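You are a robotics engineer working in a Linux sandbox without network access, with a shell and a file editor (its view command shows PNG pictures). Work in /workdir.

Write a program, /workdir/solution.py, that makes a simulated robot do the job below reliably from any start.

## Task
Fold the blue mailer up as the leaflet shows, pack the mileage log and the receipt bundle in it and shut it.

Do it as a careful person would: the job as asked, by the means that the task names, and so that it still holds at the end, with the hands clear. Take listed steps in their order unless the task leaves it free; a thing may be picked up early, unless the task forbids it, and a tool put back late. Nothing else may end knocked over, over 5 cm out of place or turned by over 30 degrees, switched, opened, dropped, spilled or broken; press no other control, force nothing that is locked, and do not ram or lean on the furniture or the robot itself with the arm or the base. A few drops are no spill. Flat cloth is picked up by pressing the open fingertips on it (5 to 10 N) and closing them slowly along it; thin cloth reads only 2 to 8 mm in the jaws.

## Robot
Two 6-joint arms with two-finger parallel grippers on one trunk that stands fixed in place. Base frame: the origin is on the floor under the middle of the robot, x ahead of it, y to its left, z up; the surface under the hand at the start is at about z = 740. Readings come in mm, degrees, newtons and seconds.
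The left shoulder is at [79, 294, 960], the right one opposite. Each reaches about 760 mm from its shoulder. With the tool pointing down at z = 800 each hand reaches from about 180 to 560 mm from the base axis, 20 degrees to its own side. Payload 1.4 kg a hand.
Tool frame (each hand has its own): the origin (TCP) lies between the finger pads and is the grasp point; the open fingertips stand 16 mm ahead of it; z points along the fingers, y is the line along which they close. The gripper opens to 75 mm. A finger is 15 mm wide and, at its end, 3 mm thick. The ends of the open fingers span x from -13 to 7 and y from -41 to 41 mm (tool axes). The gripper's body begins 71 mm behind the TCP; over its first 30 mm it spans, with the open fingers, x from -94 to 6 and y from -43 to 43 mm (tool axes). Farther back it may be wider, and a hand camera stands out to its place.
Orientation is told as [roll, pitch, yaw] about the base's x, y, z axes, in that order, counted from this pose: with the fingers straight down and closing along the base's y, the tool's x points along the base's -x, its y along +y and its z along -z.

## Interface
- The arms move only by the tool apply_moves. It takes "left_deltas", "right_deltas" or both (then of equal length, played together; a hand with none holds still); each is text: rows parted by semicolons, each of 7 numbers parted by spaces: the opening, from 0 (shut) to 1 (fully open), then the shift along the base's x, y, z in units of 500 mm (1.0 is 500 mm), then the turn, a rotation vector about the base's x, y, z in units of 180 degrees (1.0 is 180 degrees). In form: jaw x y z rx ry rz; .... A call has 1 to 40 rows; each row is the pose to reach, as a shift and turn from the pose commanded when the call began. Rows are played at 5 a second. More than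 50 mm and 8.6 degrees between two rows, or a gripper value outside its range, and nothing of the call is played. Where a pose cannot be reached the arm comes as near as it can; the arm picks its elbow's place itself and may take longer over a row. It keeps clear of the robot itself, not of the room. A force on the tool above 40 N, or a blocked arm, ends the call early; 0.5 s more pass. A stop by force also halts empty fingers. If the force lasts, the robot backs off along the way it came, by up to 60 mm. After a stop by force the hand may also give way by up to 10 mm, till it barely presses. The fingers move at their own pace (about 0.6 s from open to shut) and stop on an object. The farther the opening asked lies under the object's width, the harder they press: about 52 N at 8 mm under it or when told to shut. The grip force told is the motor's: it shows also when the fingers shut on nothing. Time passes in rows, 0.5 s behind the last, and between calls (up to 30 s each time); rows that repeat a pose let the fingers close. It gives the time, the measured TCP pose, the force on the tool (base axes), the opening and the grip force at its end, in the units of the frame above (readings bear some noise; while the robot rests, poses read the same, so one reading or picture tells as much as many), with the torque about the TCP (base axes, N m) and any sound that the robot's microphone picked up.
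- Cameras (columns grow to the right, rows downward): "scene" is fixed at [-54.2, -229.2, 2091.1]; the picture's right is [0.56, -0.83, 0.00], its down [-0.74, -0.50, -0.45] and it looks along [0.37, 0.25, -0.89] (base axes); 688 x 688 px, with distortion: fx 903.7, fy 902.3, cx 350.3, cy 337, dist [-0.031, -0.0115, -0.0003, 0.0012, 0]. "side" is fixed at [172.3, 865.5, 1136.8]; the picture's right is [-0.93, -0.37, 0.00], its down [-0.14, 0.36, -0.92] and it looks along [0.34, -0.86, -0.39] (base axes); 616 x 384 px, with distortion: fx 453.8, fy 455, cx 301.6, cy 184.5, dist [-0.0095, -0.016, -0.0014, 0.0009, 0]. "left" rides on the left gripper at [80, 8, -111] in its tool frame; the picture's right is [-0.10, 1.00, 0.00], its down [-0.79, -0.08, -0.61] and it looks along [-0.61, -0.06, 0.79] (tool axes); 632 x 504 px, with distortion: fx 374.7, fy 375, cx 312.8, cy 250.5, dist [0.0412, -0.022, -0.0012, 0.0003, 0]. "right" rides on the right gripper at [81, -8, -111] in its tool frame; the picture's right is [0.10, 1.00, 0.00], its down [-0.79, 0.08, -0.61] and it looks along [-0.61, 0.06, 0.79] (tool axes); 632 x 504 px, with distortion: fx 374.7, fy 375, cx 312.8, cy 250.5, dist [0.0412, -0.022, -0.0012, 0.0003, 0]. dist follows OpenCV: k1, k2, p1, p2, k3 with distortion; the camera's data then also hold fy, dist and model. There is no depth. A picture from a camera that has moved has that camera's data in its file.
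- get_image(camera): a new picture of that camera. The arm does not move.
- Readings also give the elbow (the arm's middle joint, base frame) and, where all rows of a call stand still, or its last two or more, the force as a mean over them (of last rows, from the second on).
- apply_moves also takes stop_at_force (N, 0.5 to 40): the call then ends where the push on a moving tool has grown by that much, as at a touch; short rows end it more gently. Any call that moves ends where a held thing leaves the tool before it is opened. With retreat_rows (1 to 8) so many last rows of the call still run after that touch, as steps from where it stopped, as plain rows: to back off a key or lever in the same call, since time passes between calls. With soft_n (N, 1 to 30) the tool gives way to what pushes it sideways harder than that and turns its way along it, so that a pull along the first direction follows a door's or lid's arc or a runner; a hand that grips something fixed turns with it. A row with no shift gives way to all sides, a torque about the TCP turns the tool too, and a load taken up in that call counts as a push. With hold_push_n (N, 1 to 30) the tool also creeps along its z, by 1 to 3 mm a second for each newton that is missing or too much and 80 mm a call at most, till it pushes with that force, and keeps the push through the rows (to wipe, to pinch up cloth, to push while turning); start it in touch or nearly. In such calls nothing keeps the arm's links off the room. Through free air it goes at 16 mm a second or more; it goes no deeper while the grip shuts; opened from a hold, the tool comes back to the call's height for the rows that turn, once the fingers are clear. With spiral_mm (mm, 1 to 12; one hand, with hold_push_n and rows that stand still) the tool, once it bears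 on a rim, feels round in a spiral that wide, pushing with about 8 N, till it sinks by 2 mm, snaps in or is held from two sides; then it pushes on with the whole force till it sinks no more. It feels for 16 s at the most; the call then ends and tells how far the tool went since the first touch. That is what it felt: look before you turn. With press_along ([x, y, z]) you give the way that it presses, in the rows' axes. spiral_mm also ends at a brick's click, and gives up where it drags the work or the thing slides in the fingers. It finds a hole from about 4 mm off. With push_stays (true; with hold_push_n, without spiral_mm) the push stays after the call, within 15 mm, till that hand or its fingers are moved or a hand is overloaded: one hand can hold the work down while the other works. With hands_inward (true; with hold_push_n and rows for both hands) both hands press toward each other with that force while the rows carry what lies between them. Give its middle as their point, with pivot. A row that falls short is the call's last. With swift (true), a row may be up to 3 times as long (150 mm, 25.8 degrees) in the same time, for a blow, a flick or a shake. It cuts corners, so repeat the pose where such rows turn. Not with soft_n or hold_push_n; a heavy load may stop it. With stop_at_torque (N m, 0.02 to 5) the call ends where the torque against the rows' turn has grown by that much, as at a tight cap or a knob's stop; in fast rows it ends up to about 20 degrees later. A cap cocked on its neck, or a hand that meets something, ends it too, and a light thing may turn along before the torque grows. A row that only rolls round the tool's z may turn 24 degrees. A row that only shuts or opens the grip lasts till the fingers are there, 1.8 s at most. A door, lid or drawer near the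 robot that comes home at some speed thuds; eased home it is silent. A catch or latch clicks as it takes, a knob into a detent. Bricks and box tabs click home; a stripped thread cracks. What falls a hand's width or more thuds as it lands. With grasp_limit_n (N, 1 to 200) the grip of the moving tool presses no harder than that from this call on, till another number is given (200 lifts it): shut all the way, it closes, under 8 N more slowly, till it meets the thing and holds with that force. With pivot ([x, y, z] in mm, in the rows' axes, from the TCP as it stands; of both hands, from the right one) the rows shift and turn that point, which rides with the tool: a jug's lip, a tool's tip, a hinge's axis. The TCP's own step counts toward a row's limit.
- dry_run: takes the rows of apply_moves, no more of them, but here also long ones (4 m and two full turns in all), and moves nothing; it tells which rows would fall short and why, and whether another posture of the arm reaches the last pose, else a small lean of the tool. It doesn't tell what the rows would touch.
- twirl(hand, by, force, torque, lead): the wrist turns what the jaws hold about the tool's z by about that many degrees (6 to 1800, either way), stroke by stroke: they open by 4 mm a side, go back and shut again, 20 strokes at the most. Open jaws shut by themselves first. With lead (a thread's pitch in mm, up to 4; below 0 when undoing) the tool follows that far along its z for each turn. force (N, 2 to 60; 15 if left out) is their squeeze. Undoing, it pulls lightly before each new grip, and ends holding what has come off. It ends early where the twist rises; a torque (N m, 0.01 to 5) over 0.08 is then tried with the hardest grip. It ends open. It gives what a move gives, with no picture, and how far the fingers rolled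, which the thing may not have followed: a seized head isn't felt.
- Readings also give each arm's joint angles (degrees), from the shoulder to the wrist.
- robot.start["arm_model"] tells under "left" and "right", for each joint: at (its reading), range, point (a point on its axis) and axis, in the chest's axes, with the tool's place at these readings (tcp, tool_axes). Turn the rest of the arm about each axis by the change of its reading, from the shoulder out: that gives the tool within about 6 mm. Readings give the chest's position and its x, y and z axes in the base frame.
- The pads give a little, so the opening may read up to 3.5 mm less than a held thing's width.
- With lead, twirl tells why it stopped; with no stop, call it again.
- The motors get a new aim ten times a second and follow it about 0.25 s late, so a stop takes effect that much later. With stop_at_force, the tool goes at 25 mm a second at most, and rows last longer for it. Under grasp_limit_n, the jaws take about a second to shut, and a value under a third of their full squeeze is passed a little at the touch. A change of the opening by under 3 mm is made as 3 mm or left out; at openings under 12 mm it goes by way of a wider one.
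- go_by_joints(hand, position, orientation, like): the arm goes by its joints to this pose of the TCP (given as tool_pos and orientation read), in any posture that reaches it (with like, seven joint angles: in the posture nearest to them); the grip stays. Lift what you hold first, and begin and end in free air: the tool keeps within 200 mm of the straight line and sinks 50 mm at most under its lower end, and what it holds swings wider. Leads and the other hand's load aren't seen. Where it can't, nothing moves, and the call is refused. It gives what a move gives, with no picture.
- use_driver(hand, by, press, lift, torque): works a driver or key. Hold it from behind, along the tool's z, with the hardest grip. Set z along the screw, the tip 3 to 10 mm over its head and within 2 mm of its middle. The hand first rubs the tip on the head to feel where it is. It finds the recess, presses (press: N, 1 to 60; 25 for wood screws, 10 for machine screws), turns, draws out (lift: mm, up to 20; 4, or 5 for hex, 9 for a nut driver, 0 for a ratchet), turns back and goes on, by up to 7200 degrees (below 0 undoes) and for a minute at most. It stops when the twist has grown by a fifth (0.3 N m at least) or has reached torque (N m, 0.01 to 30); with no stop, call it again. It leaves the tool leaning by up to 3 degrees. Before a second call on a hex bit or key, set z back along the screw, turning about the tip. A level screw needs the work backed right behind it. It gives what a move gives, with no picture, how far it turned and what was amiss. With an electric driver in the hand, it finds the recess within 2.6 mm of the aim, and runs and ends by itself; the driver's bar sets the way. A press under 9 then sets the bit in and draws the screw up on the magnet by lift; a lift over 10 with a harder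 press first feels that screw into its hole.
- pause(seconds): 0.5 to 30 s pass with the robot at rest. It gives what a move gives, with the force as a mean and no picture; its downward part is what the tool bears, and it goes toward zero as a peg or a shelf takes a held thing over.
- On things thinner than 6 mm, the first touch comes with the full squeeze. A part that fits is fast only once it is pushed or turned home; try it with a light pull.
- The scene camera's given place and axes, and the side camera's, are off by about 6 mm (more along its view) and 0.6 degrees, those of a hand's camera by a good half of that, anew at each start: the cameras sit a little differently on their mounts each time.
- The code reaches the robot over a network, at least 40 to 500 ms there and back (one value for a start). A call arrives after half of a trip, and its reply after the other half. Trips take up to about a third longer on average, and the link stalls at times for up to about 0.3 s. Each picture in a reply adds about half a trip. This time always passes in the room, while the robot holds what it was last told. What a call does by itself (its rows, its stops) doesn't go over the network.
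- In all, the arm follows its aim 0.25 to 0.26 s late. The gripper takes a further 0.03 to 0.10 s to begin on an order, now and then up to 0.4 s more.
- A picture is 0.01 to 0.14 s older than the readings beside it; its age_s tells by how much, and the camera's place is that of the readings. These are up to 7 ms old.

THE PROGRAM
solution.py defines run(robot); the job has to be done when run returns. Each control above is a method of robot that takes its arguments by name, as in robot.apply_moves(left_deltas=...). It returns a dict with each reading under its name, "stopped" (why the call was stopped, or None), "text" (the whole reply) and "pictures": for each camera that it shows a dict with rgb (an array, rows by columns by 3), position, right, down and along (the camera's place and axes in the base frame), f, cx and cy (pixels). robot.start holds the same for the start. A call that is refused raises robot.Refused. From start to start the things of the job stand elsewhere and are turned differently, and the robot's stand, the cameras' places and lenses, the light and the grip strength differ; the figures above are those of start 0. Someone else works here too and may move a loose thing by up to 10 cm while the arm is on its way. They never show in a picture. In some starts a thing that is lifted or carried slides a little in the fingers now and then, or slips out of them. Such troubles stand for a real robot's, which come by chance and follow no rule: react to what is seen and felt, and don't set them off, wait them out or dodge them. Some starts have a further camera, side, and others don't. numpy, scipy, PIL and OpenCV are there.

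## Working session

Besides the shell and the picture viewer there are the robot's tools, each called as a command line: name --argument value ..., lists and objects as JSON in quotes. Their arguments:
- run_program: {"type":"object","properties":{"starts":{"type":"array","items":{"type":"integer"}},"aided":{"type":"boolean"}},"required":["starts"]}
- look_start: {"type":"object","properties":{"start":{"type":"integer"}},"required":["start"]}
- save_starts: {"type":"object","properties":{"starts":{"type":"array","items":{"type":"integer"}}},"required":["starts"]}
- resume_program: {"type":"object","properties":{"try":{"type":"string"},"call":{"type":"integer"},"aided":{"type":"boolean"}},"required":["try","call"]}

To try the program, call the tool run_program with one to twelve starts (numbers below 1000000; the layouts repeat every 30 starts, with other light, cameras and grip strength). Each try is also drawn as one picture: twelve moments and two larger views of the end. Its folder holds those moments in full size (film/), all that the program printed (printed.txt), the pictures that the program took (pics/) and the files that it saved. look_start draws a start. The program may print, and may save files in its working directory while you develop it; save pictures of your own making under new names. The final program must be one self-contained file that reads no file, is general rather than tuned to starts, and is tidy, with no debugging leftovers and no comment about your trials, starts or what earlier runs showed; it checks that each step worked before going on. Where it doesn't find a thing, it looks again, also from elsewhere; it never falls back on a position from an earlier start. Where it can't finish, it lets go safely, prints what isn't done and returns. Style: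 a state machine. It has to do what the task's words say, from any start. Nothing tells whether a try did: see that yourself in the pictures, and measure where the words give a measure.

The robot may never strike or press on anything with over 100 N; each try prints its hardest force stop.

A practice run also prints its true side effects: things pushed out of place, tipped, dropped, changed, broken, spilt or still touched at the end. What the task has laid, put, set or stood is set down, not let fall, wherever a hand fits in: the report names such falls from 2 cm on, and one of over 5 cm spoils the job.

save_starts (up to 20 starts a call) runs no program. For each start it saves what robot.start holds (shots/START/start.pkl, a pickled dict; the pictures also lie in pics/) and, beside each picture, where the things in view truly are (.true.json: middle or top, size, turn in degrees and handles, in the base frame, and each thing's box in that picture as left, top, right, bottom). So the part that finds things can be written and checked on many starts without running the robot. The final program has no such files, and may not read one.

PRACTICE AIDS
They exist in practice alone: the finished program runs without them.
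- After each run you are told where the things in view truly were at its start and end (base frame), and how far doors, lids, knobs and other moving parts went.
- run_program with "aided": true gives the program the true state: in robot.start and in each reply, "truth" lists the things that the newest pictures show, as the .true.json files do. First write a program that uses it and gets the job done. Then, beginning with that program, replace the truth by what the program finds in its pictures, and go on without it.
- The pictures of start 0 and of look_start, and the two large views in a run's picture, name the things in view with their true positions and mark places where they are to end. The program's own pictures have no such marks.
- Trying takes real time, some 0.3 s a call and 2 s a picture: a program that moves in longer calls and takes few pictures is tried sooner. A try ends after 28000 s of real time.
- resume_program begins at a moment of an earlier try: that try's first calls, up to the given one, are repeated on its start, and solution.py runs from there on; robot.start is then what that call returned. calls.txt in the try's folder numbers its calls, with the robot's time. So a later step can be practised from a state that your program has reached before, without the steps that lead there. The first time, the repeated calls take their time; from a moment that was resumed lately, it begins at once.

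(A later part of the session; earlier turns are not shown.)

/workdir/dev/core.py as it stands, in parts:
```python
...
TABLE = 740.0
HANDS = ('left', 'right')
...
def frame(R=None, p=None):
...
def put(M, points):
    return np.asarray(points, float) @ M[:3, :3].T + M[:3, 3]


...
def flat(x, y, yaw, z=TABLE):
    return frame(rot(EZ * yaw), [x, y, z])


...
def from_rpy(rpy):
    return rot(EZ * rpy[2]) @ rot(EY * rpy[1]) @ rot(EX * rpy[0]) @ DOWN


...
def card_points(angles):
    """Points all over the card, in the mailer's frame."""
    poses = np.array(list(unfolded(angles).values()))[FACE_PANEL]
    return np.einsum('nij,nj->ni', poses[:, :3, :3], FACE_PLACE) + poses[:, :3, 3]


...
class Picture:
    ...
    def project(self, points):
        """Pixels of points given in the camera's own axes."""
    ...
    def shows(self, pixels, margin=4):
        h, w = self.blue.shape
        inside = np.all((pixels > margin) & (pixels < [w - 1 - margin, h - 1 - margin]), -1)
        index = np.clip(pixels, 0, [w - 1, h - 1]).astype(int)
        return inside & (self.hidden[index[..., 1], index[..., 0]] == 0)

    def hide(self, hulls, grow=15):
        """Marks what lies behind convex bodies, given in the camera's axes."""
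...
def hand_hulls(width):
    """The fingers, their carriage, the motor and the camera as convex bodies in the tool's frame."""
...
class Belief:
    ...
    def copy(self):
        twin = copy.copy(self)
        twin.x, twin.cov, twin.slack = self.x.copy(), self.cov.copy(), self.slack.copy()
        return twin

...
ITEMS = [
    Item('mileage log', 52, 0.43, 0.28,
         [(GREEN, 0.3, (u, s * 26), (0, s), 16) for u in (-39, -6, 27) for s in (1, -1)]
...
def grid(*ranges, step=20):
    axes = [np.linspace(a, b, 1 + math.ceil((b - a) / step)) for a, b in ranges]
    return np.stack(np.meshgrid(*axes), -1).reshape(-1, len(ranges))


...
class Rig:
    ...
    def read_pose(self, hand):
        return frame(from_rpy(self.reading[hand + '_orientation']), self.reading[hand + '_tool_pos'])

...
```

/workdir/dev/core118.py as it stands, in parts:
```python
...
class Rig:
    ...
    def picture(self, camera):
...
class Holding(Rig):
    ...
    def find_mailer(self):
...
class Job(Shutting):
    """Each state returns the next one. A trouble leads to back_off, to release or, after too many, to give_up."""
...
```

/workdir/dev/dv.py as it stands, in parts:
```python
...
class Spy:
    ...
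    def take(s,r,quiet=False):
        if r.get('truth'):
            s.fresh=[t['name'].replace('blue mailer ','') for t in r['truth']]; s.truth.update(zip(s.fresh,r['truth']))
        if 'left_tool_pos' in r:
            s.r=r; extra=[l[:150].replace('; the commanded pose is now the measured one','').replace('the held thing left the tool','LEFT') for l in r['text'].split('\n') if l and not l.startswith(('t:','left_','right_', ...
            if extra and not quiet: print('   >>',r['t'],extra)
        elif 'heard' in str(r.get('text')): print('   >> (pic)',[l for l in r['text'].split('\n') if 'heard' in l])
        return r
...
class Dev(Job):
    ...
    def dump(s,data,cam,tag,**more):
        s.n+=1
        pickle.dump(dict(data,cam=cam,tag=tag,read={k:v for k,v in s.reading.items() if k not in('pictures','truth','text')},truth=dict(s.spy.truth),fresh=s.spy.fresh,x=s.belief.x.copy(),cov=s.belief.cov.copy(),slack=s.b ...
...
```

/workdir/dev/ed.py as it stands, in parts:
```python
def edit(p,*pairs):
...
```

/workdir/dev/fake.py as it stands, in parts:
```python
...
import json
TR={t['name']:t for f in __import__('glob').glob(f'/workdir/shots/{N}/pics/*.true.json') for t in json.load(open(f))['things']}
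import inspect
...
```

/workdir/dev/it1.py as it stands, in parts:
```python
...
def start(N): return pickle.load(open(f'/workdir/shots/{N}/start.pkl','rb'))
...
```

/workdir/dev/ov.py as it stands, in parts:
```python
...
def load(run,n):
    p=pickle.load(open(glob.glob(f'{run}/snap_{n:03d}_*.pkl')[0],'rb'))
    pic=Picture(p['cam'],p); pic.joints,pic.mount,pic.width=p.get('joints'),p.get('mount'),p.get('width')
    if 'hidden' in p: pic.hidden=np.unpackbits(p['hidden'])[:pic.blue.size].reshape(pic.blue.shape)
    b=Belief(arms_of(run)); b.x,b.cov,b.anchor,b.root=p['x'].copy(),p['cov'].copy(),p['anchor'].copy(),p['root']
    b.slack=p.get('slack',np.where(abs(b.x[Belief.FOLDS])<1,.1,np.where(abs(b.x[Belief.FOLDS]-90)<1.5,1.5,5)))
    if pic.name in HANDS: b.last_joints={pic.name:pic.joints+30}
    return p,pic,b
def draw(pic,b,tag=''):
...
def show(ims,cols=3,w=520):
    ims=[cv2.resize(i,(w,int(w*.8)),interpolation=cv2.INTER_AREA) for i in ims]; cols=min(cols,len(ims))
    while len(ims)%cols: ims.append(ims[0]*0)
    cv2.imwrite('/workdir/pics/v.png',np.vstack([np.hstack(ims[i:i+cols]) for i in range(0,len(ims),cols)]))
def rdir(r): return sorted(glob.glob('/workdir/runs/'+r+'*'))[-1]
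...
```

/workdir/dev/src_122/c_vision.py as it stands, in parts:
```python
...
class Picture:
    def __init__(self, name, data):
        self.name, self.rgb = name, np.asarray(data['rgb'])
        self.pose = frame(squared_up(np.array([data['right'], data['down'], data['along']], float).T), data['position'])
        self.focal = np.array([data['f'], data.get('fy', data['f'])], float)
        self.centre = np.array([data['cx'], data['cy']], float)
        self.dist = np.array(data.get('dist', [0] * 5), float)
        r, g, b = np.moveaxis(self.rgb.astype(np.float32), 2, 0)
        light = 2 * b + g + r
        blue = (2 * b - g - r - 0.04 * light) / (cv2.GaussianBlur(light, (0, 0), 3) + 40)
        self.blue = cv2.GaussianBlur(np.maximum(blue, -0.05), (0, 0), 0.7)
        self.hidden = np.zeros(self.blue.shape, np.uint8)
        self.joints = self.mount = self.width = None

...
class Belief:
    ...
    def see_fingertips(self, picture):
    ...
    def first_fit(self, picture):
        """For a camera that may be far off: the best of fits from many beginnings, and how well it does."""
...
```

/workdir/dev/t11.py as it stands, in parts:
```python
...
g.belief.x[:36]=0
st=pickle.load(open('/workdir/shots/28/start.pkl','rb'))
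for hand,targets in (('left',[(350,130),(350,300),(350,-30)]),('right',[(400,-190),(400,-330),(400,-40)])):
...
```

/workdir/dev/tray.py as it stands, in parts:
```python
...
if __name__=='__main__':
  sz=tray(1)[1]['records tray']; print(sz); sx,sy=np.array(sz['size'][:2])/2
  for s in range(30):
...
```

View /workdir/pics/v.png

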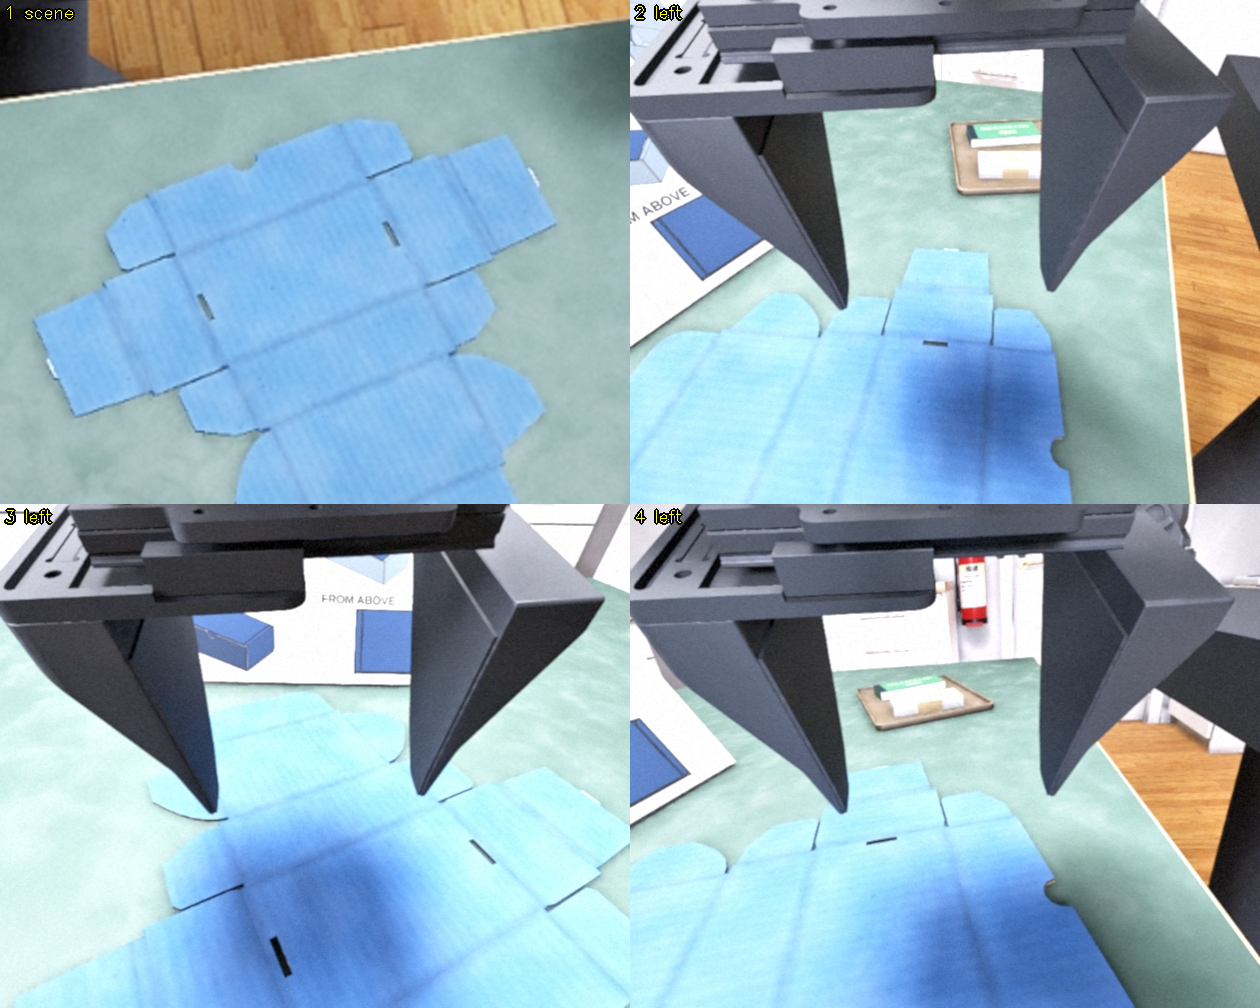

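save_starts --starts '[33,100,101,102,103,104,105,106,107,108,109,110,111,112,113,114,115,116,117,118]'

```text
shots/33: start.pkl, pics/000_scene.true.json, pics/000_right.true.json, pics/000_left.true.json, pics/000_side.true.json
shots/100: start.pkl, pics/000_scene.true.json, pics/000_right.true.json, pics/000_left.true.json, pics/000_side.true.json
shots/101: start.pkl, pics/000_scene.true.json, pics/000_right.true.json, pics/000_left.true.json, pics/000_side.true.json
shots/102: start.pkl, pics/000_scene.true.json, pics/000_right.true.json, pics/000_left.true.json, pics/000_side.true.json
shots/103: start.pkl, pics/000_scene.true.json, pics/000_right.true.json, pics/000_left.true.json, pics/000_side.true.json
shots/104: start.pkl, pics/000_scene.true.json, pics/000_right.true.json, pics/000_left.true.json, pics/000_side.true.json
shots/105: start.pkl, pics/000_scene.true.json, pics/000_right.true.json, pics/000_left.true.json, pics/000_side.true.json
shots/106: start.pkl, pics/000_scene.true.json, pics/000_right.true.json, pics/000_left.true.json, pics/000_side.true.json
shots/107: start.pkl, pics/000_scene.true.json, pics/000_right.true.json, pics/000_left.true.json, pics/000_side.true.json
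shots/108: start.pkl, pics/000_scene.true.json, pics/000_right.true.json, pics/000_left.true.json, pics/000_side.true.json
shots/109: start.pkl, pics/000_scene.true.json, pics/000_right.true.json, pics/000_left.true.json, pics/000_side.true.json
shots/110: start.pkl, pics/000_scene.true.json, pics/000_right.true.json, pics/000_left.true.json, pics/000_side.true.json
shots/111: start.pkl, pics/000_scene.true.json, pics/000_right.true.json, pics/000_left.true.json, pics/000_side.true.json
shots/112: start.pkl, pics/000_scene.true.json, pics/000_right.true.json, pics/000_left.true.json, pics/000_side.true.json
shots/113: start.pkl, pics/000_scene.true.json, pics/000_right.true.json, pics/000_left.true.json, pics/000_side.true.json
shots/114: start.pkl, pics/000_scene.true.json, pics/000_right.true.json, pics/000_left.true.json, pics/000_side.true.json
shots/115: start.pkl, pics/000_scene.true.json, pics/000_right.true.json, pics/000_left.true.json, pics/000_side.true.json
shots/116: start.pkl, pics/000_scene.true.json, pics/000_right.true.json, pics/000_left.true.json, pics/000_side.true.json
shots/117: start.pkl, pics/000_scene.true.json, pics/000_right.true.json, pics/000_left.true.json, pics/000_side.true.json
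shots/118: start.pkl, pics/000_scene.true.json, pics/000_right.true.json, pics/000_left.true.json, pics/000_side.true.json
```

```bash
cd /workdir/dev; cat > t13.py <<'E'
from ov import *
run=rdir('122_start33')
for n,pts in ((3,[(300,290),(250,260),(560,350),(300,420),(30,420),(60,250),(550,220),(300,100)]),(2,[(100,420),(320,280),(330,400),(330,200),(480,420)])):
    p,pic,b=load(run,n)
    for x,y in pts:
        x,y=631-x,503-y; print(n,(x,y),pic.rgb[y-2:y+3,x-2:x+3].mean((0,1)).round(),pic.blue[y,x].round(2))
E
python3 t13.py; ls ../shots | wc -l
```

```text
3 (331, 213) [142. 221. 254.] 0.12
3 (381, 243) [184. 254. 254.] 0.04
3 (71, 153) [190. 254. 253.] 0.02
3 (331, 83) [ 62. 107. 191.] 0.32
3 (601, 83) [214. 247. 243.] -0.02
3 (571, 253) [210. 245. 241.] -0.01
3 (81, 283) [194. 234. 226.] -0.01
3 (331, 403) [74. 72. 73.] -0.01
2 (531, 83) [169. 238. 255.] 0.07
2 (311, 223) [173. 238. 253.] 0.06
2 (301, 103) [ 46.  83. 155.] 0.34
2 (301, 303) [159. 198. 188.] -0.01
2 (151, 83) [ 96. 126. 121.] 0.0
50
```

```bash
cd /workdir/dev; cat > t14.py <<'E'
import cv2,numpy as np,glob,sys
ns=[int(a) for a in sys.argv[2:]]; cam=sys.argv[1]
ims=[]
for n in ns:
    im=cv2.resize(cv2.imread(f'/workdir/shots/{n}/pics/000_{cam}.png')[::-1,::-1].copy(),(250,200),interpolation=cv2.INTER_AREA); cv2.putText(im,str(n),(4,18),0,.6,(0,255,255),2); ims.append(im)
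while len(ims)%5: ims.append(ims[0]*0)
cv2.imwrite('/workdir/pics/v.png',np.vstack([np.hstack(ims[i:i+5]) for i in range(0,len(ims),5)]))
E
python3 t14.py left 33 $(seq 100 118)
```

```text
(no output)
```

View /workdir/pics/v.png

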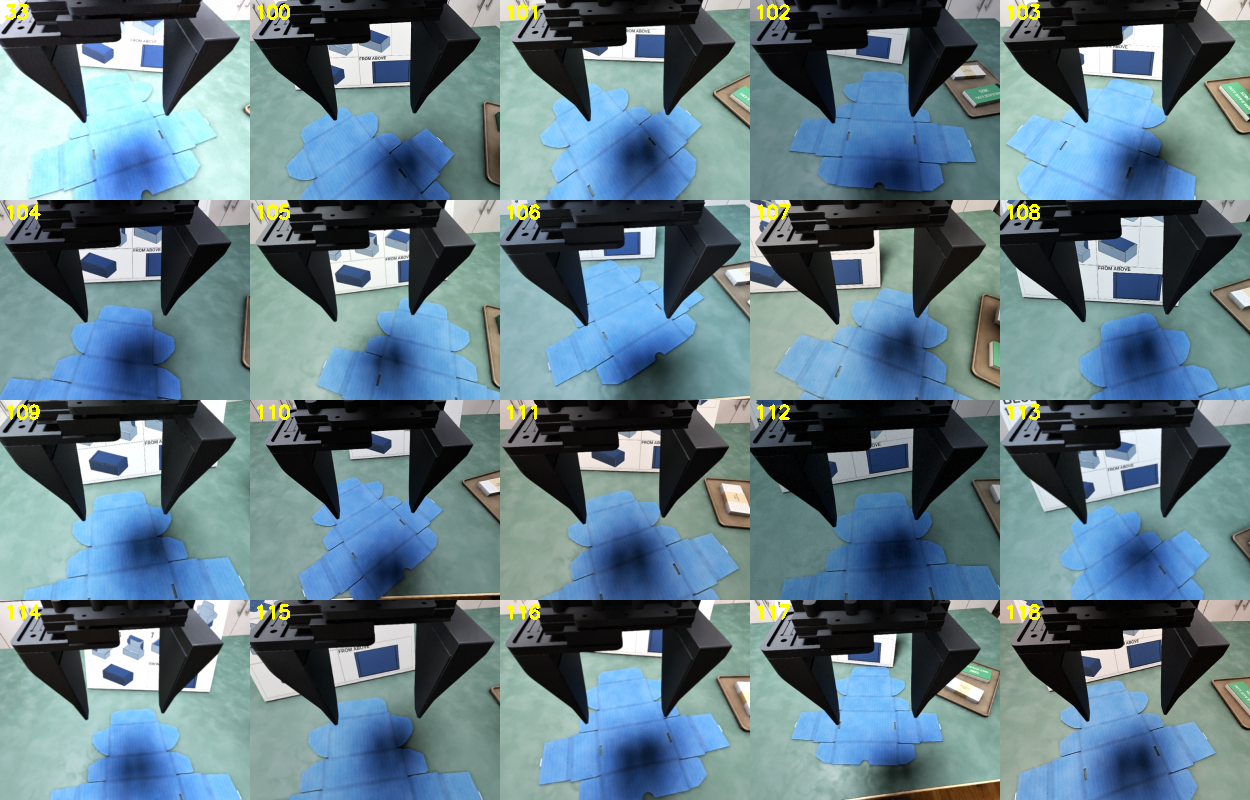

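save_starts --starts '[119,120,121,122,123,124,125,126,127,128,129,130,131,132,133,134,135,136,137,138]'

```text
shots/119: start.pkl, pics/000_scene.true.json, pics/000_right.true.json, pics/000_left.true.json, pics/000_side.true.json
shots/120: start.pkl, pics/000_scene.true.json, pics/000_right.true.json, pics/000_left.true.json, pics/000_side.true.json
shots/121: start.pkl, pics/000_scene.true.json, pics/000_right.true.json, pics/000_left.true.json, pics/000_side.true.json
shots/122: start.pkl, pics/000_scene.true.json, pics/000_right.true.json, pics/000_left.true.json, pics/000_side.true.json
shots/123: start.pkl, pics/000_scene.true.json, pics/000_right.true.json, pics/000_left.true.json, pics/000_side.true.json
shots/124: start.pkl, pics/000_scene.true.json, pics/000_right.true.json, pics/000_left.true.json, pics/000_side.true.json
shots/125: start.pkl, pics/000_scene.true.json, pics/000_right.true.json, pics/000_left.true.json, pics/000_side.true.json
shots/126: start.pkl, pics/000_scene.true.json, pics/000_right.true.json, pics/000_left.true.json, pics/000_side.true.json
shots/127: start.pkl, pics/000_scene.true.json, pics/000_right.true.json, pics/000_left.true.json, pics/000_side.true.json
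shots/128: start.pkl, pics/000_scene.true.json, pics/000_right.true.json, pics/000_left.true.json, pics/000_side.true.json
shots/129: start.pkl, pics/000_scene.true.json, pics/000_right.true.json, pics/000_left.true.json, pics/000_side.true.json
shots/130: start.pkl, pics/000_scene.true.json, pics/000_right.true.json, pics/000_left.true.json, pics/000_side.true.json
shots/131: start.pkl, pics/000_scene.true.json, pics/000_right.true.json, pics/000_left.true.json, pics/000_side.true.json
shots/132: start.pkl, pics/000_scene.true.json, pics/000_right.true.json, pics/000_left.true.json, pics/000_side.true.json
shots/133: start.pkl, pics/000_scene.true.json, pics/000_right.true.json, pics/000_left.true.json, pics/000_side.true.json
shots/134: start.pkl, pics/000_scene.true.json, pics/000_right.true.json, pics/000_left.true.json, pics/000_side.true.json
shots/135: start.pkl, pics/000_scene.true.json, pics/000_right.true.json, pics/000_left.true.json, pics/000_side.true.json
shots/136: start.pkl, pics/000_scene.true.json, pics/000_right.true.json, pics/000_left.true.json, pics/000_side.true.json
shots/137: start.pkl, pics/000_scene.true.json, pics/000_right.true.json, pics/000_left.true.json, pics/000_side.true.json
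shots/138: start.pkl, pics/000_scene.true.json, pics/000_right.true.json, pics/000_left.true.json, pics/000_side.true.json
```

save_starts --starts '[139,140,141,142,143,144,145,146,147,148,149,150,151,152,153,154,155,156,157,158]'

```text
shots/139: start.pkl, pics/000_scene.true.json, pics/000_right.true.json, pics/000_left.true.json, pics/000_side.true.json
shots/140: start.pkl, pics/000_scene.true.json, pics/000_right.true.json, pics/000_left.true.json, pics/000_side.true.json
shots/141: start.pkl, pics/000_scene.true.json, pics/000_right.true.json, pics/000_left.true.json, pics/000_side.true.json
shots/142: start.pkl, pics/000_scene.true.json, pics/000_right.true.json, pics/000_left.true.json, pics/000_side.true.json
shots/143: start.pkl, pics/000_scene.true.json, pics/000_right.true.json, pics/000_left.true.json, pics/000_side.true.json
shots/144: start.pkl, pics/000_scene.true.json, pics/000_right.true.json, pics/000_left.true.json, pics/000_side.true.json
shots/145: start.pkl, pics/000_scene.true.json, pics/000_right.true.json, pics/000_left.true.json, pics/000_side.true.json
shots/146: start.pkl, pics/000_scene.true.json, pics/000_right.true.json, pics/000_left.true.json, pics/000_side.true.json
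shots/147: start.pkl, pics/000_scene.true.json, pics/000_right.true.json, pics/000_left.true.json, pics/000_side.true.json
shots/148: start.pkl, pics/000_scene.true.json, pics/000_right.true.json, pics/000_left.true.json, pics/000_side.true.json
shots/149: start.pkl, pics/000_scene.true.json, pics/000_right.true.json, pics/000_left.true.json, pics/000_side.true.json
shots/150: start.pkl, pics/000_scene.true.json, pics/000_right.true.json, pics/000_left.true.json, pics/000_side.true.json
shots/151: start.pkl, pics/000_scene.true.json, pics/000_right.true.json, pics/000_left.true.json, pics/000_side.true.json
shots/152: start.pkl, pics/000_scene.true.json, pics/000_right.true.json, pics/000_left.true.json, pics/000_side.true.json
shots/153: start.pkl, pics/000_scene.true.json, pics/000_right.true.json, pics/000_left.true.json, pics/000_side.true.json
shots/154: start.pkl, pics/000_scene.true.json, pics/000_right.true.json, pics/000_left.true.json, pics/000_side.true.json
shots/155: start.pkl, pics/000_scene.true.json, pics/000_right.true.json, pics/000_left.true.json, pics/000_side.true.json
shots/156: start.pkl, pics/000_scene.true.json, pics/000_right.true.json, pics/000_left.true.json, pics/000_side.true.json
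shots/157: start.pkl, pics/000_scene.true.json, pics/000_right.true.json, pics/000_left.true.json, pics/000_side.true.json
shots/158: start.pkl, pics/000_scene.true.json, pics/000_right.true.json, pics/000_left.true.json, pics/000_side.true.json
```

save_starts --starts '[159,160,161,162,163,164,165,166,167,168,169,170,171,172,173,174,175,176,177,178]'

```text
shots/159: start.pkl, pics/000_scene.true.json, pics/000_right.true.json, pics/000_left.true.json, pics/000_side.true.json
shots/160: start.pkl, pics/000_scene.true.json, pics/000_right.true.json, pics/000_left.true.json, pics/000_side.true.json
shots/161: start.pkl, pics/000_scene.true.json, pics/000_right.true.json, pics/000_left.true.json, pics/000_side.true.json
shots/162: start.pkl, pics/000_scene.true.json, pics/000_right.true.json, pics/000_left.true.json, pics/000_side.true.json
shots/163: start.pkl, pics/000_scene.true.json, pics/000_right.true.json, pics/000_left.true.json, pics/000_side.true.json
shots/164: start.pkl, pics/000_scene.true.json, pics/000_right.true.json, pics/000_left.true.json, pics/000_side.true.json
shots/165: start.pkl, pics/000_scene.true.json, pics/000_right.true.json, pics/000_left.true.json, pics/000_side.true.json
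shots/166: start.pkl, pics/000_scene.true.json, pics/000_right.true.json, pics/000_left.true.json, pics/000_side.true.json
shots/167: start.pkl, pics/000_scene.true.json, pics/000_right.true.json, pics/000_left.true.json, pics/000_side.true.json
shots/168: start.pkl, pics/000_scene.true.json, pics/000_right.true.json, pics/000_left.true.json, pics/000_side.true.json
shots/169: start.pkl, pics/000_scene.true.json, pics/000_right.true.json, pics/000_left.true.json, pics/000_side.true.json
shots/170: start.pkl, pics/000_scene.true.json, pics/000_right.true.json, pics/000_left.true.json, pics/000_side.true.json
shots/171: start.pkl, pics/000_scene.true.json, pics/000_right.true.json, pics/000_left.true.json, pics/000_side.true.json
shots/172: start.pkl, pics/000_scene.true.json, pics/000_right.true.json, pics/000_left.true.json, pics/000_side.true.json
shots/173: start.pkl, pics/000_scene.true.json, pics/000_right.true.json, pics/000_left.true.json, pics/000_side.true.json
shots/174: start.pkl, pics/000_scene.true.json, pics/000_right.true.json, pics/000_left.true.json, pics/000_side.true.json
shots/175: start.pkl, pics/000_scene.true.json, pics/000_right.true.json, pics/000_left.true.json, pics/000_side.true.json
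shots/176: start.pkl, pics/000_scene.true.json, pics/000_right.true.json, pics/000_left.true.json, pics/000_side.true.json
shots/177: start.pkl, pics/000_scene.true.json, pics/000_right.true.json, pics/000_left.true.json, pics/000_side.true.json
shots/178: start.pkl, pics/000_scene.true.json, pics/000_right.true.json, pics/000_left.true.json, pics/000_side.true.json
```

save_starts --starts '[179,180,181,182,183,184,185,186,187,188,189,190,191,192,193,194,195,196,197,198]'

```text
shots/179: start.pkl, pics/000_scene.true.json, pics/000_right.true.json, pics/000_left.true.json, pics/000_side.true.json
shots/180: start.pkl, pics/000_scene.true.json, pics/000_right.true.json, pics/000_left.true.json, pics/000_side.true.json
shots/181: start.pkl, pics/000_scene.true.json, pics/000_right.true.json, pics/000_left.true.json, pics/000_side.true.json
shots/182: start.pkl, pics/000_scene.true.json, pics/000_right.true.json, pics/000_left.true.json, pics/000_side.true.json
shots/183: start.pkl, pics/000_scene.true.json, pics/000_right.true.json, pics/000_left.true.json, pics/000_side.true.json
shots/184: start.pkl, pics/000_scene.true.json, pics/000_right.true.json, pics/000_left.true.json, pics/000_side.true.json
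shots/185: start.pkl, pics/000_scene.true.json, pics/000_right.true.json, pics/000_left.true.json, pics/000_side.true.json
shots/186: start.pkl, pics/000_scene.true.json, pics/000_right.true.json, pics/000_left.true.json, pics/000_side.true.json
shots/187: start.pkl, pics/000_scene.true.json, pics/000_right.true.json, pics/000_left.true.json, pics/000_side.true.json
shots/188: start.pkl, pics/000_scene.true.json, pics/000_right.true.json, pics/000_left.true.json, pics/000_side.true.json
shots/189: start.pkl, pics/000_scene.true.json, pics/000_right.true.json, pics/000_left.true.json, pics/000_side.true.json
shots/190: start.pkl, pics/000_scene.true.json, pics/000_right.true.json, pics/000_left.true.json, pics/000_side.true.json
shots/191: start.pkl, pics/000_scene.true.json, pics/000_right.true.json, pics/000_left.true.json, pics/000_side.true.json
shots/192: start.pkl, pics/000_scene.true.json, pics/000_right.true.json, pics/000_left.true.json, pics/000_side.true.json
shots/193: start.pkl, pics/000_scene.true.json, pics/000_right.true.json, pics/000_left.true.json, pics/000_side.true.json
shots/194: start.pkl, pics/000_scene.true.json, pics/000_right.true.json, pics/000_left.true.json, pics/000_side.true.json
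shots/195: start.pkl, pics/000_scene.true.json, pics/000_right.true.json, pics/000_left.true.json, pics/000_side.true.json
shots/196: start.pkl, pics/000_scene.true.json, pics/000_right.true.json, pics/000_left.true.json, pics/000_side.true.json
shots/197: start.pkl, pics/000_scene.true.json, pics/000_right.true.json, pics/000_left.true.json, pics/000_side.true.json
shots/198: start.pkl, pics/000_scene.true.json, pics/000_right.true.json, pics/000_left.true.json, pics/000_side.true.json
```

```bash
cd /workdir/dev; cat > t15.py <<'E'
from core import *
import glob,pickle,json,os
np.set_printoptions(precision=2,suppress=True,linewidth=200)
rows=[]
for d in sorted(glob.glob('/workdir/shots/*'),key=lambda d:int(d.split('/')[-1])):
    n=int(d.split('/')[-1]); st=pickle.load(open(d+'/start.pkl','rb'))
    T={t['name']:t for f in glob.glob(d+'/pics/*.true.json') for t in json.load(open(f))['things']}
    m=T['blue mailer']; M=flat(*m['centre'][:2],m['yaw']+90)
    C=put(M,card_points({})); C=C[:len(C)//2]
    tab=np.c_[grid((200,480),(-480,440),step=10)]; tab=np.c_[tab,np.full(len(tab),TABLE)]
    tr=np.array(T['records tray']['centre']) if 'records tray' in T else np.array(T['mileage log']['centre'])
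    tab=tab[(cdist(tab,put(M,card_points({}))).min(1)>30)&(norm(tab-tr,axis=1)>170)]
    for cam in('scene','left','right'):
        pic=Picture(cam,st['pictures'][cam]); back=inv(pic.pose)
        for h in HANDS:
            tool=frame(from_rpy(st[h+'_orientation']),st[h+'_tool_pos']); pic.hide([put(back@tool,x) for x in hand_hulls(75)[:3 if h==cam else None]],25)
        out=[]
        for P in(C,tab):
            L=put(back,P); u=pic.project(L); ok=pic.shows(u)&(L[:,2]>30); u=u[ok].astype(int)
            if len(u)<20: out.append(np.full(4,np.nan)); continue
            c=np.c_[cv2.blur(pic.rgb,(5,5))[u[:,1],u[:,0]],pic.blue[u[:,1],u[:,0]]]; c=c[c[:,1].argsort()]; c=c[int(.6*len(c)):int(.9*len(c))]; out.append(np.median(c,0))
        rows.append((n,cam,*out))
pickle.dump(rows,open('expo.pkl','wb'))
for cam in('scene','left','right'):
    R=[r for r in rows if r[1]==cam and np.isfinite(r[3][0])]; R.sort(key=lambda r:r[3][1])
    print(cam,len(R),'table g pct',np.percentile([r[3][1] for r in R],[0,5,25,50,75,95,100]),'table blue',np.percentile([r[3][3] for r in R],[0,5,50,95,100]),'r/b',np.percentile([r[3][0]/r[3][2] for r in R],[0,5,50,95,100]),'card blue',np.nanpercentile([r[2][3] for r in R],[0,5,50,95,100]))
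    for r in R[:3]+R[-7:]: print('  ',r[0],'card',r[2],'table',r[3])
E
python3 t15.py
```

```text
scene 130 table g pct [103.   121.05 143.12 160.   172.75 238.5  254.  ] table blue [-0.05 -0.05 -0.01  0.03  0.05] r/b [0.69 0.75 0.85 1.   1.02] card blue [0.15 0.19 0.23 0.28 0.32]
   144 card [ 69.   128.   210.     0.31] table [ 76.   103.   110.     0.05]
   173 card [ 78.5  137.5  208.     0.26] table [ 74.   103.   104.     0.04]
   140 card [ 89.   148.   220.     0.25] table [ 83.   108.   104.     0.01]
   138 card [ 68.   114.   179.     0.27] table [244.   243.   240.    -0.05]
   194 card [ 68.   114.5  183.     0.29] table [244.5  246.   250.    -0.04]
   5 card [ 74.   127.5  204.5    0.29] table [254.   254.   254.    -0.04]
   14 card [ 91.   155.   241.     0.27] table [254.   254.   254.    -0.04]
   15 card [ 88.   147.   219.     0.25] table [254.   254.   254.    -0.04]
   104 card [ 69.   118.   206.     0.32] table [251.   254.   254.    -0.04]
   124 card [ 73.   112.   190.     0.32] table [254.   254.   254.    -0.04]
left 130 table g pct [121.   132.   163.25 178.   191.75 213.1  253.  ] table blue [-0.05 -0.05 -0.01  0.03  0.06] r/b [0.67 0.76 0.84 0.95 0.99] card blue [-0.01  0.13  0.2   0.25  0.3 ]
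   157 card [ 92.   151.   219.     0.23] table [ 92.   121.   120.     0.02]
   173 card [ 58.  104.  168.    0.3] table [ 94.   124.   125.     0.03]
   112 card [ 61.   107.5  154.     0.23] table [ 95.   125.   124.     0.02]
   195 card [151.   209.   254.     0.13] table [192.   214.   208.    -0.03]
   159 card [153.  231.  254.    0.1] table [183.   223.   214.    -0.01]
   188 card [123.   206.   254.     0.17] table [171.5  223.   222.     0.02]
   29 card [122.   191.   253.     0.18] table [186.   226.   216.    -0.02]
   0 card [144.   223.   255.     0.12] table [190. 231. 228.  -0.]
   146 card [152.5  219.   255.     0.11] table [203.5  232.   218.    -0.04]
   33 card [178.   250.   254.     0.04] table [223.   253.   252.    -0.01]
right 130 table g pct [105.   129.   150.   162.5  180.   202.85 215.  ] table blue [-0.05 -0.05 -0.01  0.03  0.06] r/b [0.68 0.76 0.86 0.97 1.29] card blue [-0.02  0.14  0.22  0.29  0.31]
   100 card [ 44.5   78.   125.     0.28] table [ 83. 105. 101.  -0.]
   16 card [nan nan nan nan] table [ 91.   116.   118.     0.03]
   135 card [ 96.  146.  202.    0.2] table [ 98.   119.   103.5   -0.05]
   152 card [nan nan nan nan] table [181.   206.   213.     0.01]
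   146 card [123.   186.   247.5    0.18] table [183.   208.   202.    -0.02]
   168 card [134.   200.   253.     0.16] table [171.5  208.   210.     0.01]
   112 card [nan nan nan nan] table [167.   209.   211.     0.02]
   123 card [nan nan nan nan] table [177. 209. 211.   0.]
   174 card [124.   195.   253.     0.18] table [188.   214.   209.    -0.02]
   28 card [nan nan nan nan] table [196.   215.   202.    -0.05]
```

```bash
cd /workdir/dev; cat > e1.py <<'E'
from ed import edit
edit('c_vision.py',("""        light = 2 * b + g + r
""","""        # Where blue card is overexposed, its blue is restored from its red.
        b = b + np.clip((b - 242) / 8, 0, 1) * np.clip((g - r - 42) / 18, 0, 1) * np.maximum(0, 2.05 * r - b)
        light = 2 * b + g + r
"""))
E
python3 e1.py; python3 mk.py; cat > t16.py <<'E'
from ov import *
import core118,json
run=rdir('122_start33'); ims=[]
p,pic,b=load(run,2)
for n in (2,3,4):
    p,pic,_=load(run,n); b.see_fingertips(pic); r,seen=b.first_fit(pic); print(n,seen); b=r; ims.append(draw(pic,b,f'{n} {seen}'))
for n in (2,3,4):
    p,pic,_=load(run,n); ims.append(cv2.cvtColor(np.clip(pic.blue[::-1,::-1]*600+40,0,255).astype(np.uint8),cv2.COLOR_GRAY2BGR))
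show(ims,3,420)
for N in (33,0,146,159,195,188):
    st=pickle.load(open(f'/workdir/shots/{N}/start.pkl','rb')); out=[]
    for mod in(core118,sys.modules['core']):
        class R: start=st; Refused=Exception; get_image=lambda s,camera:st
        g=mod.Job(R()); g.find_mailer(); pic=g.picture('left'); g.belief.see_fingertips(pic); out.append(g.belief.first_fit(pic)[1])
    print(N,out)
E
python3 t16.py
```

```text
2 Sighting(due=158, met=np.int64(158))
3 Sighting(due=157, met=np.int64(157))
4 Sighting(due=128, met=np.int64(128))
33 [Sighting(due=228, met=np.int64(54)), Sighting(due=228, met=np.int64(226))]
0 [Sighting(due=203, met=np.int64(84)), Sighting(due=202, met=np.int64(202))]
146 [Sighting(due=232, met=np.int64(228)), Sighting(due=233, met=np.int64(232))]
159 [Sighting(due=199, met=np.int64(138)), Sighting(due=199, met=np.int64(199))]
195 [Sighting(due=194, met=np.int64(194)), Sighting(due=195, met=np.int64(195))]
188 [Sighting(due=174, met=np.int64(144)), Sighting(due=174, met=np.int64(174))]
```

View /workdir/pics/v.png

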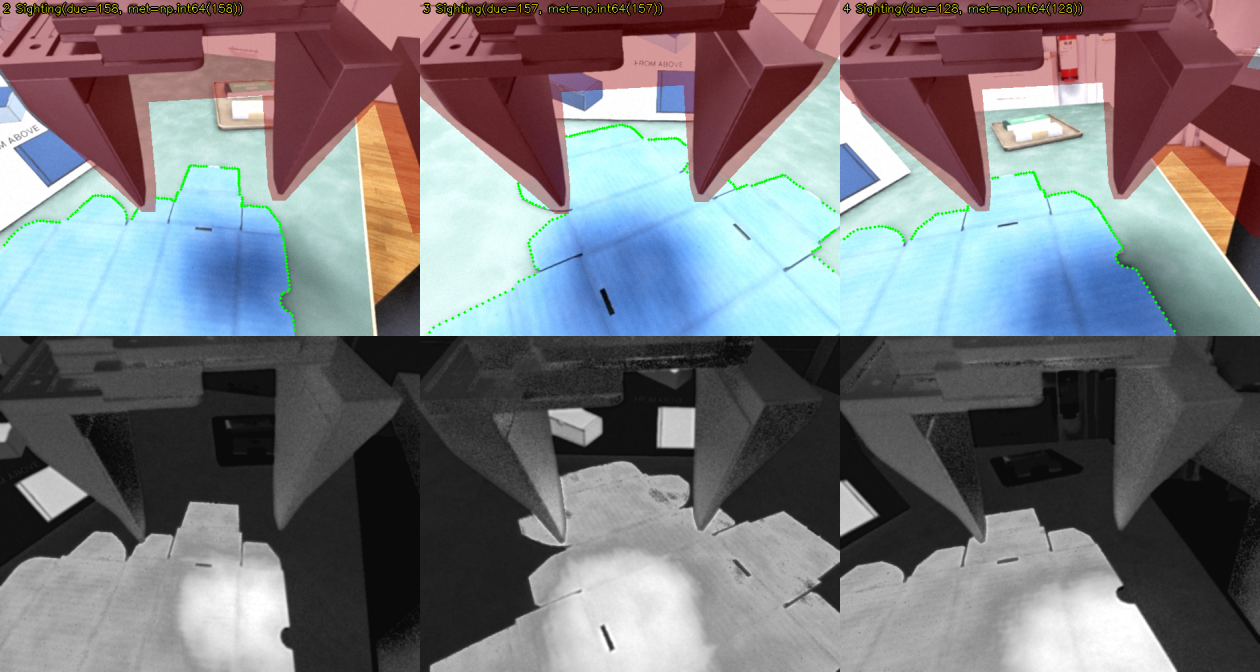

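```bash
cd /workdir; grep -A40 '^\[rlock' runs/122_start42/log.txt | cut -c1-200 | grep -v '^CP' | head -32; python3 dev/sheet.py -r 122_start42 -s 45 53 -n 3 -w 420
```

```text
[rlock] t=458 box [365, 154, 742] 0 tilt 0 fw=90 lfe=89 lbe=89 low=90 lwt=95 liw=86 rfe=89 rbe=89 row=90 rwt=95 riw=84
  look 45 scene 104/128 at [347.3 133.6 741.5] -4 tilt 0 fw=89 bw=90 lfe=90 lbe=90 low=90 lwt=93 liw=87 rfe=90 rbe=90 row=90 rwt=93 riw=87 | TRUE box [340, 138, 742] -3 tilt 0 fw=90 bw=89 l=-2 lfe=89 
  item 46 scene mileage [-5.6 -1.1  0. ]  in box 
  item 47 right mileage [-9.5  0.5  0. ]  in box 
!! log work work>work>pack>pick call 219 snap 48
[TROUBLE] t=491 box [340, 138, 742] -3 tilt 0 fw=90 bw=89 l=-2 low=90 lwt=94 liw=86 row=90 rwt=95
Trouble in trying to pack the mileage log: the fingers do not have the mileage log
  item 52 scene mileage [-5.8 -1.8  0. ]  in box 
  item 53 right mileage [-9.8  2.2  0. ]  in box 
!! log work work>work>pack>pick call 232 snap 54
[TROUBLE] t=511 box [340, 138, 742] -3 tilt 0 fw=90 bw=89 l=-2 low=90 lwt=94 liw=86 row=90 rwt=95
Trouble in trying to pack the mileage log: the fingers do not have the mileage log
  item 58 scene mileage [-5.9 -1.6  0. ]  in box 
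  item 59 right mileage [-3.9  2.4  0. ]  in box 
!! log work work>work>pack>pick call 245 snap 60
[TROUBLE] t=530 box [340, 138, 742] -3 tilt 0 fw=90 bw=89 l=-2 low=90 lwt=94 liw=86 row=90 rwt=95
Trouble in trying to pack the mileage log: the fingers do not have the mileage log
  item 64 scene mileage [-6.3 -3.9  0. ]  in box 
  item 65 right mileage [-4.3  0.1  0. ]  in box 
!! log work work>work>pack>pick call 258 snap 66
[TROUBLE] t=548 box [340, 138, 742] -3 tilt 0 fw=90 bw=89 l=-2 low=90 lwt=94 liw=86 row=90 rwt=95
Trouble in trying to pack the mileage log: the fingers do not have the mileage log
  item 70 scene mileage [-5.8 -2.9  0. ]  in box 
  item 71 right mileage [-9.8 -0.9  0. ]  in box 
!! log work work>work>pack>pick call 271 snap 72
[TROUBLE] t=568 box [340, 138, 742] -3 tilt 0 fw=90 bw=89 l=-2 low=90 lwt=94 liw=86 row=90 rwt=95
Trouble in trying to pack the mileage log: the fingers do not have the mileage log
Not done: pack the mileage log, pack the receipt bundle, fold the right wing, fold the tuck flap, fold the left wing, shut the lid
/workdir/runs/122_start42
```

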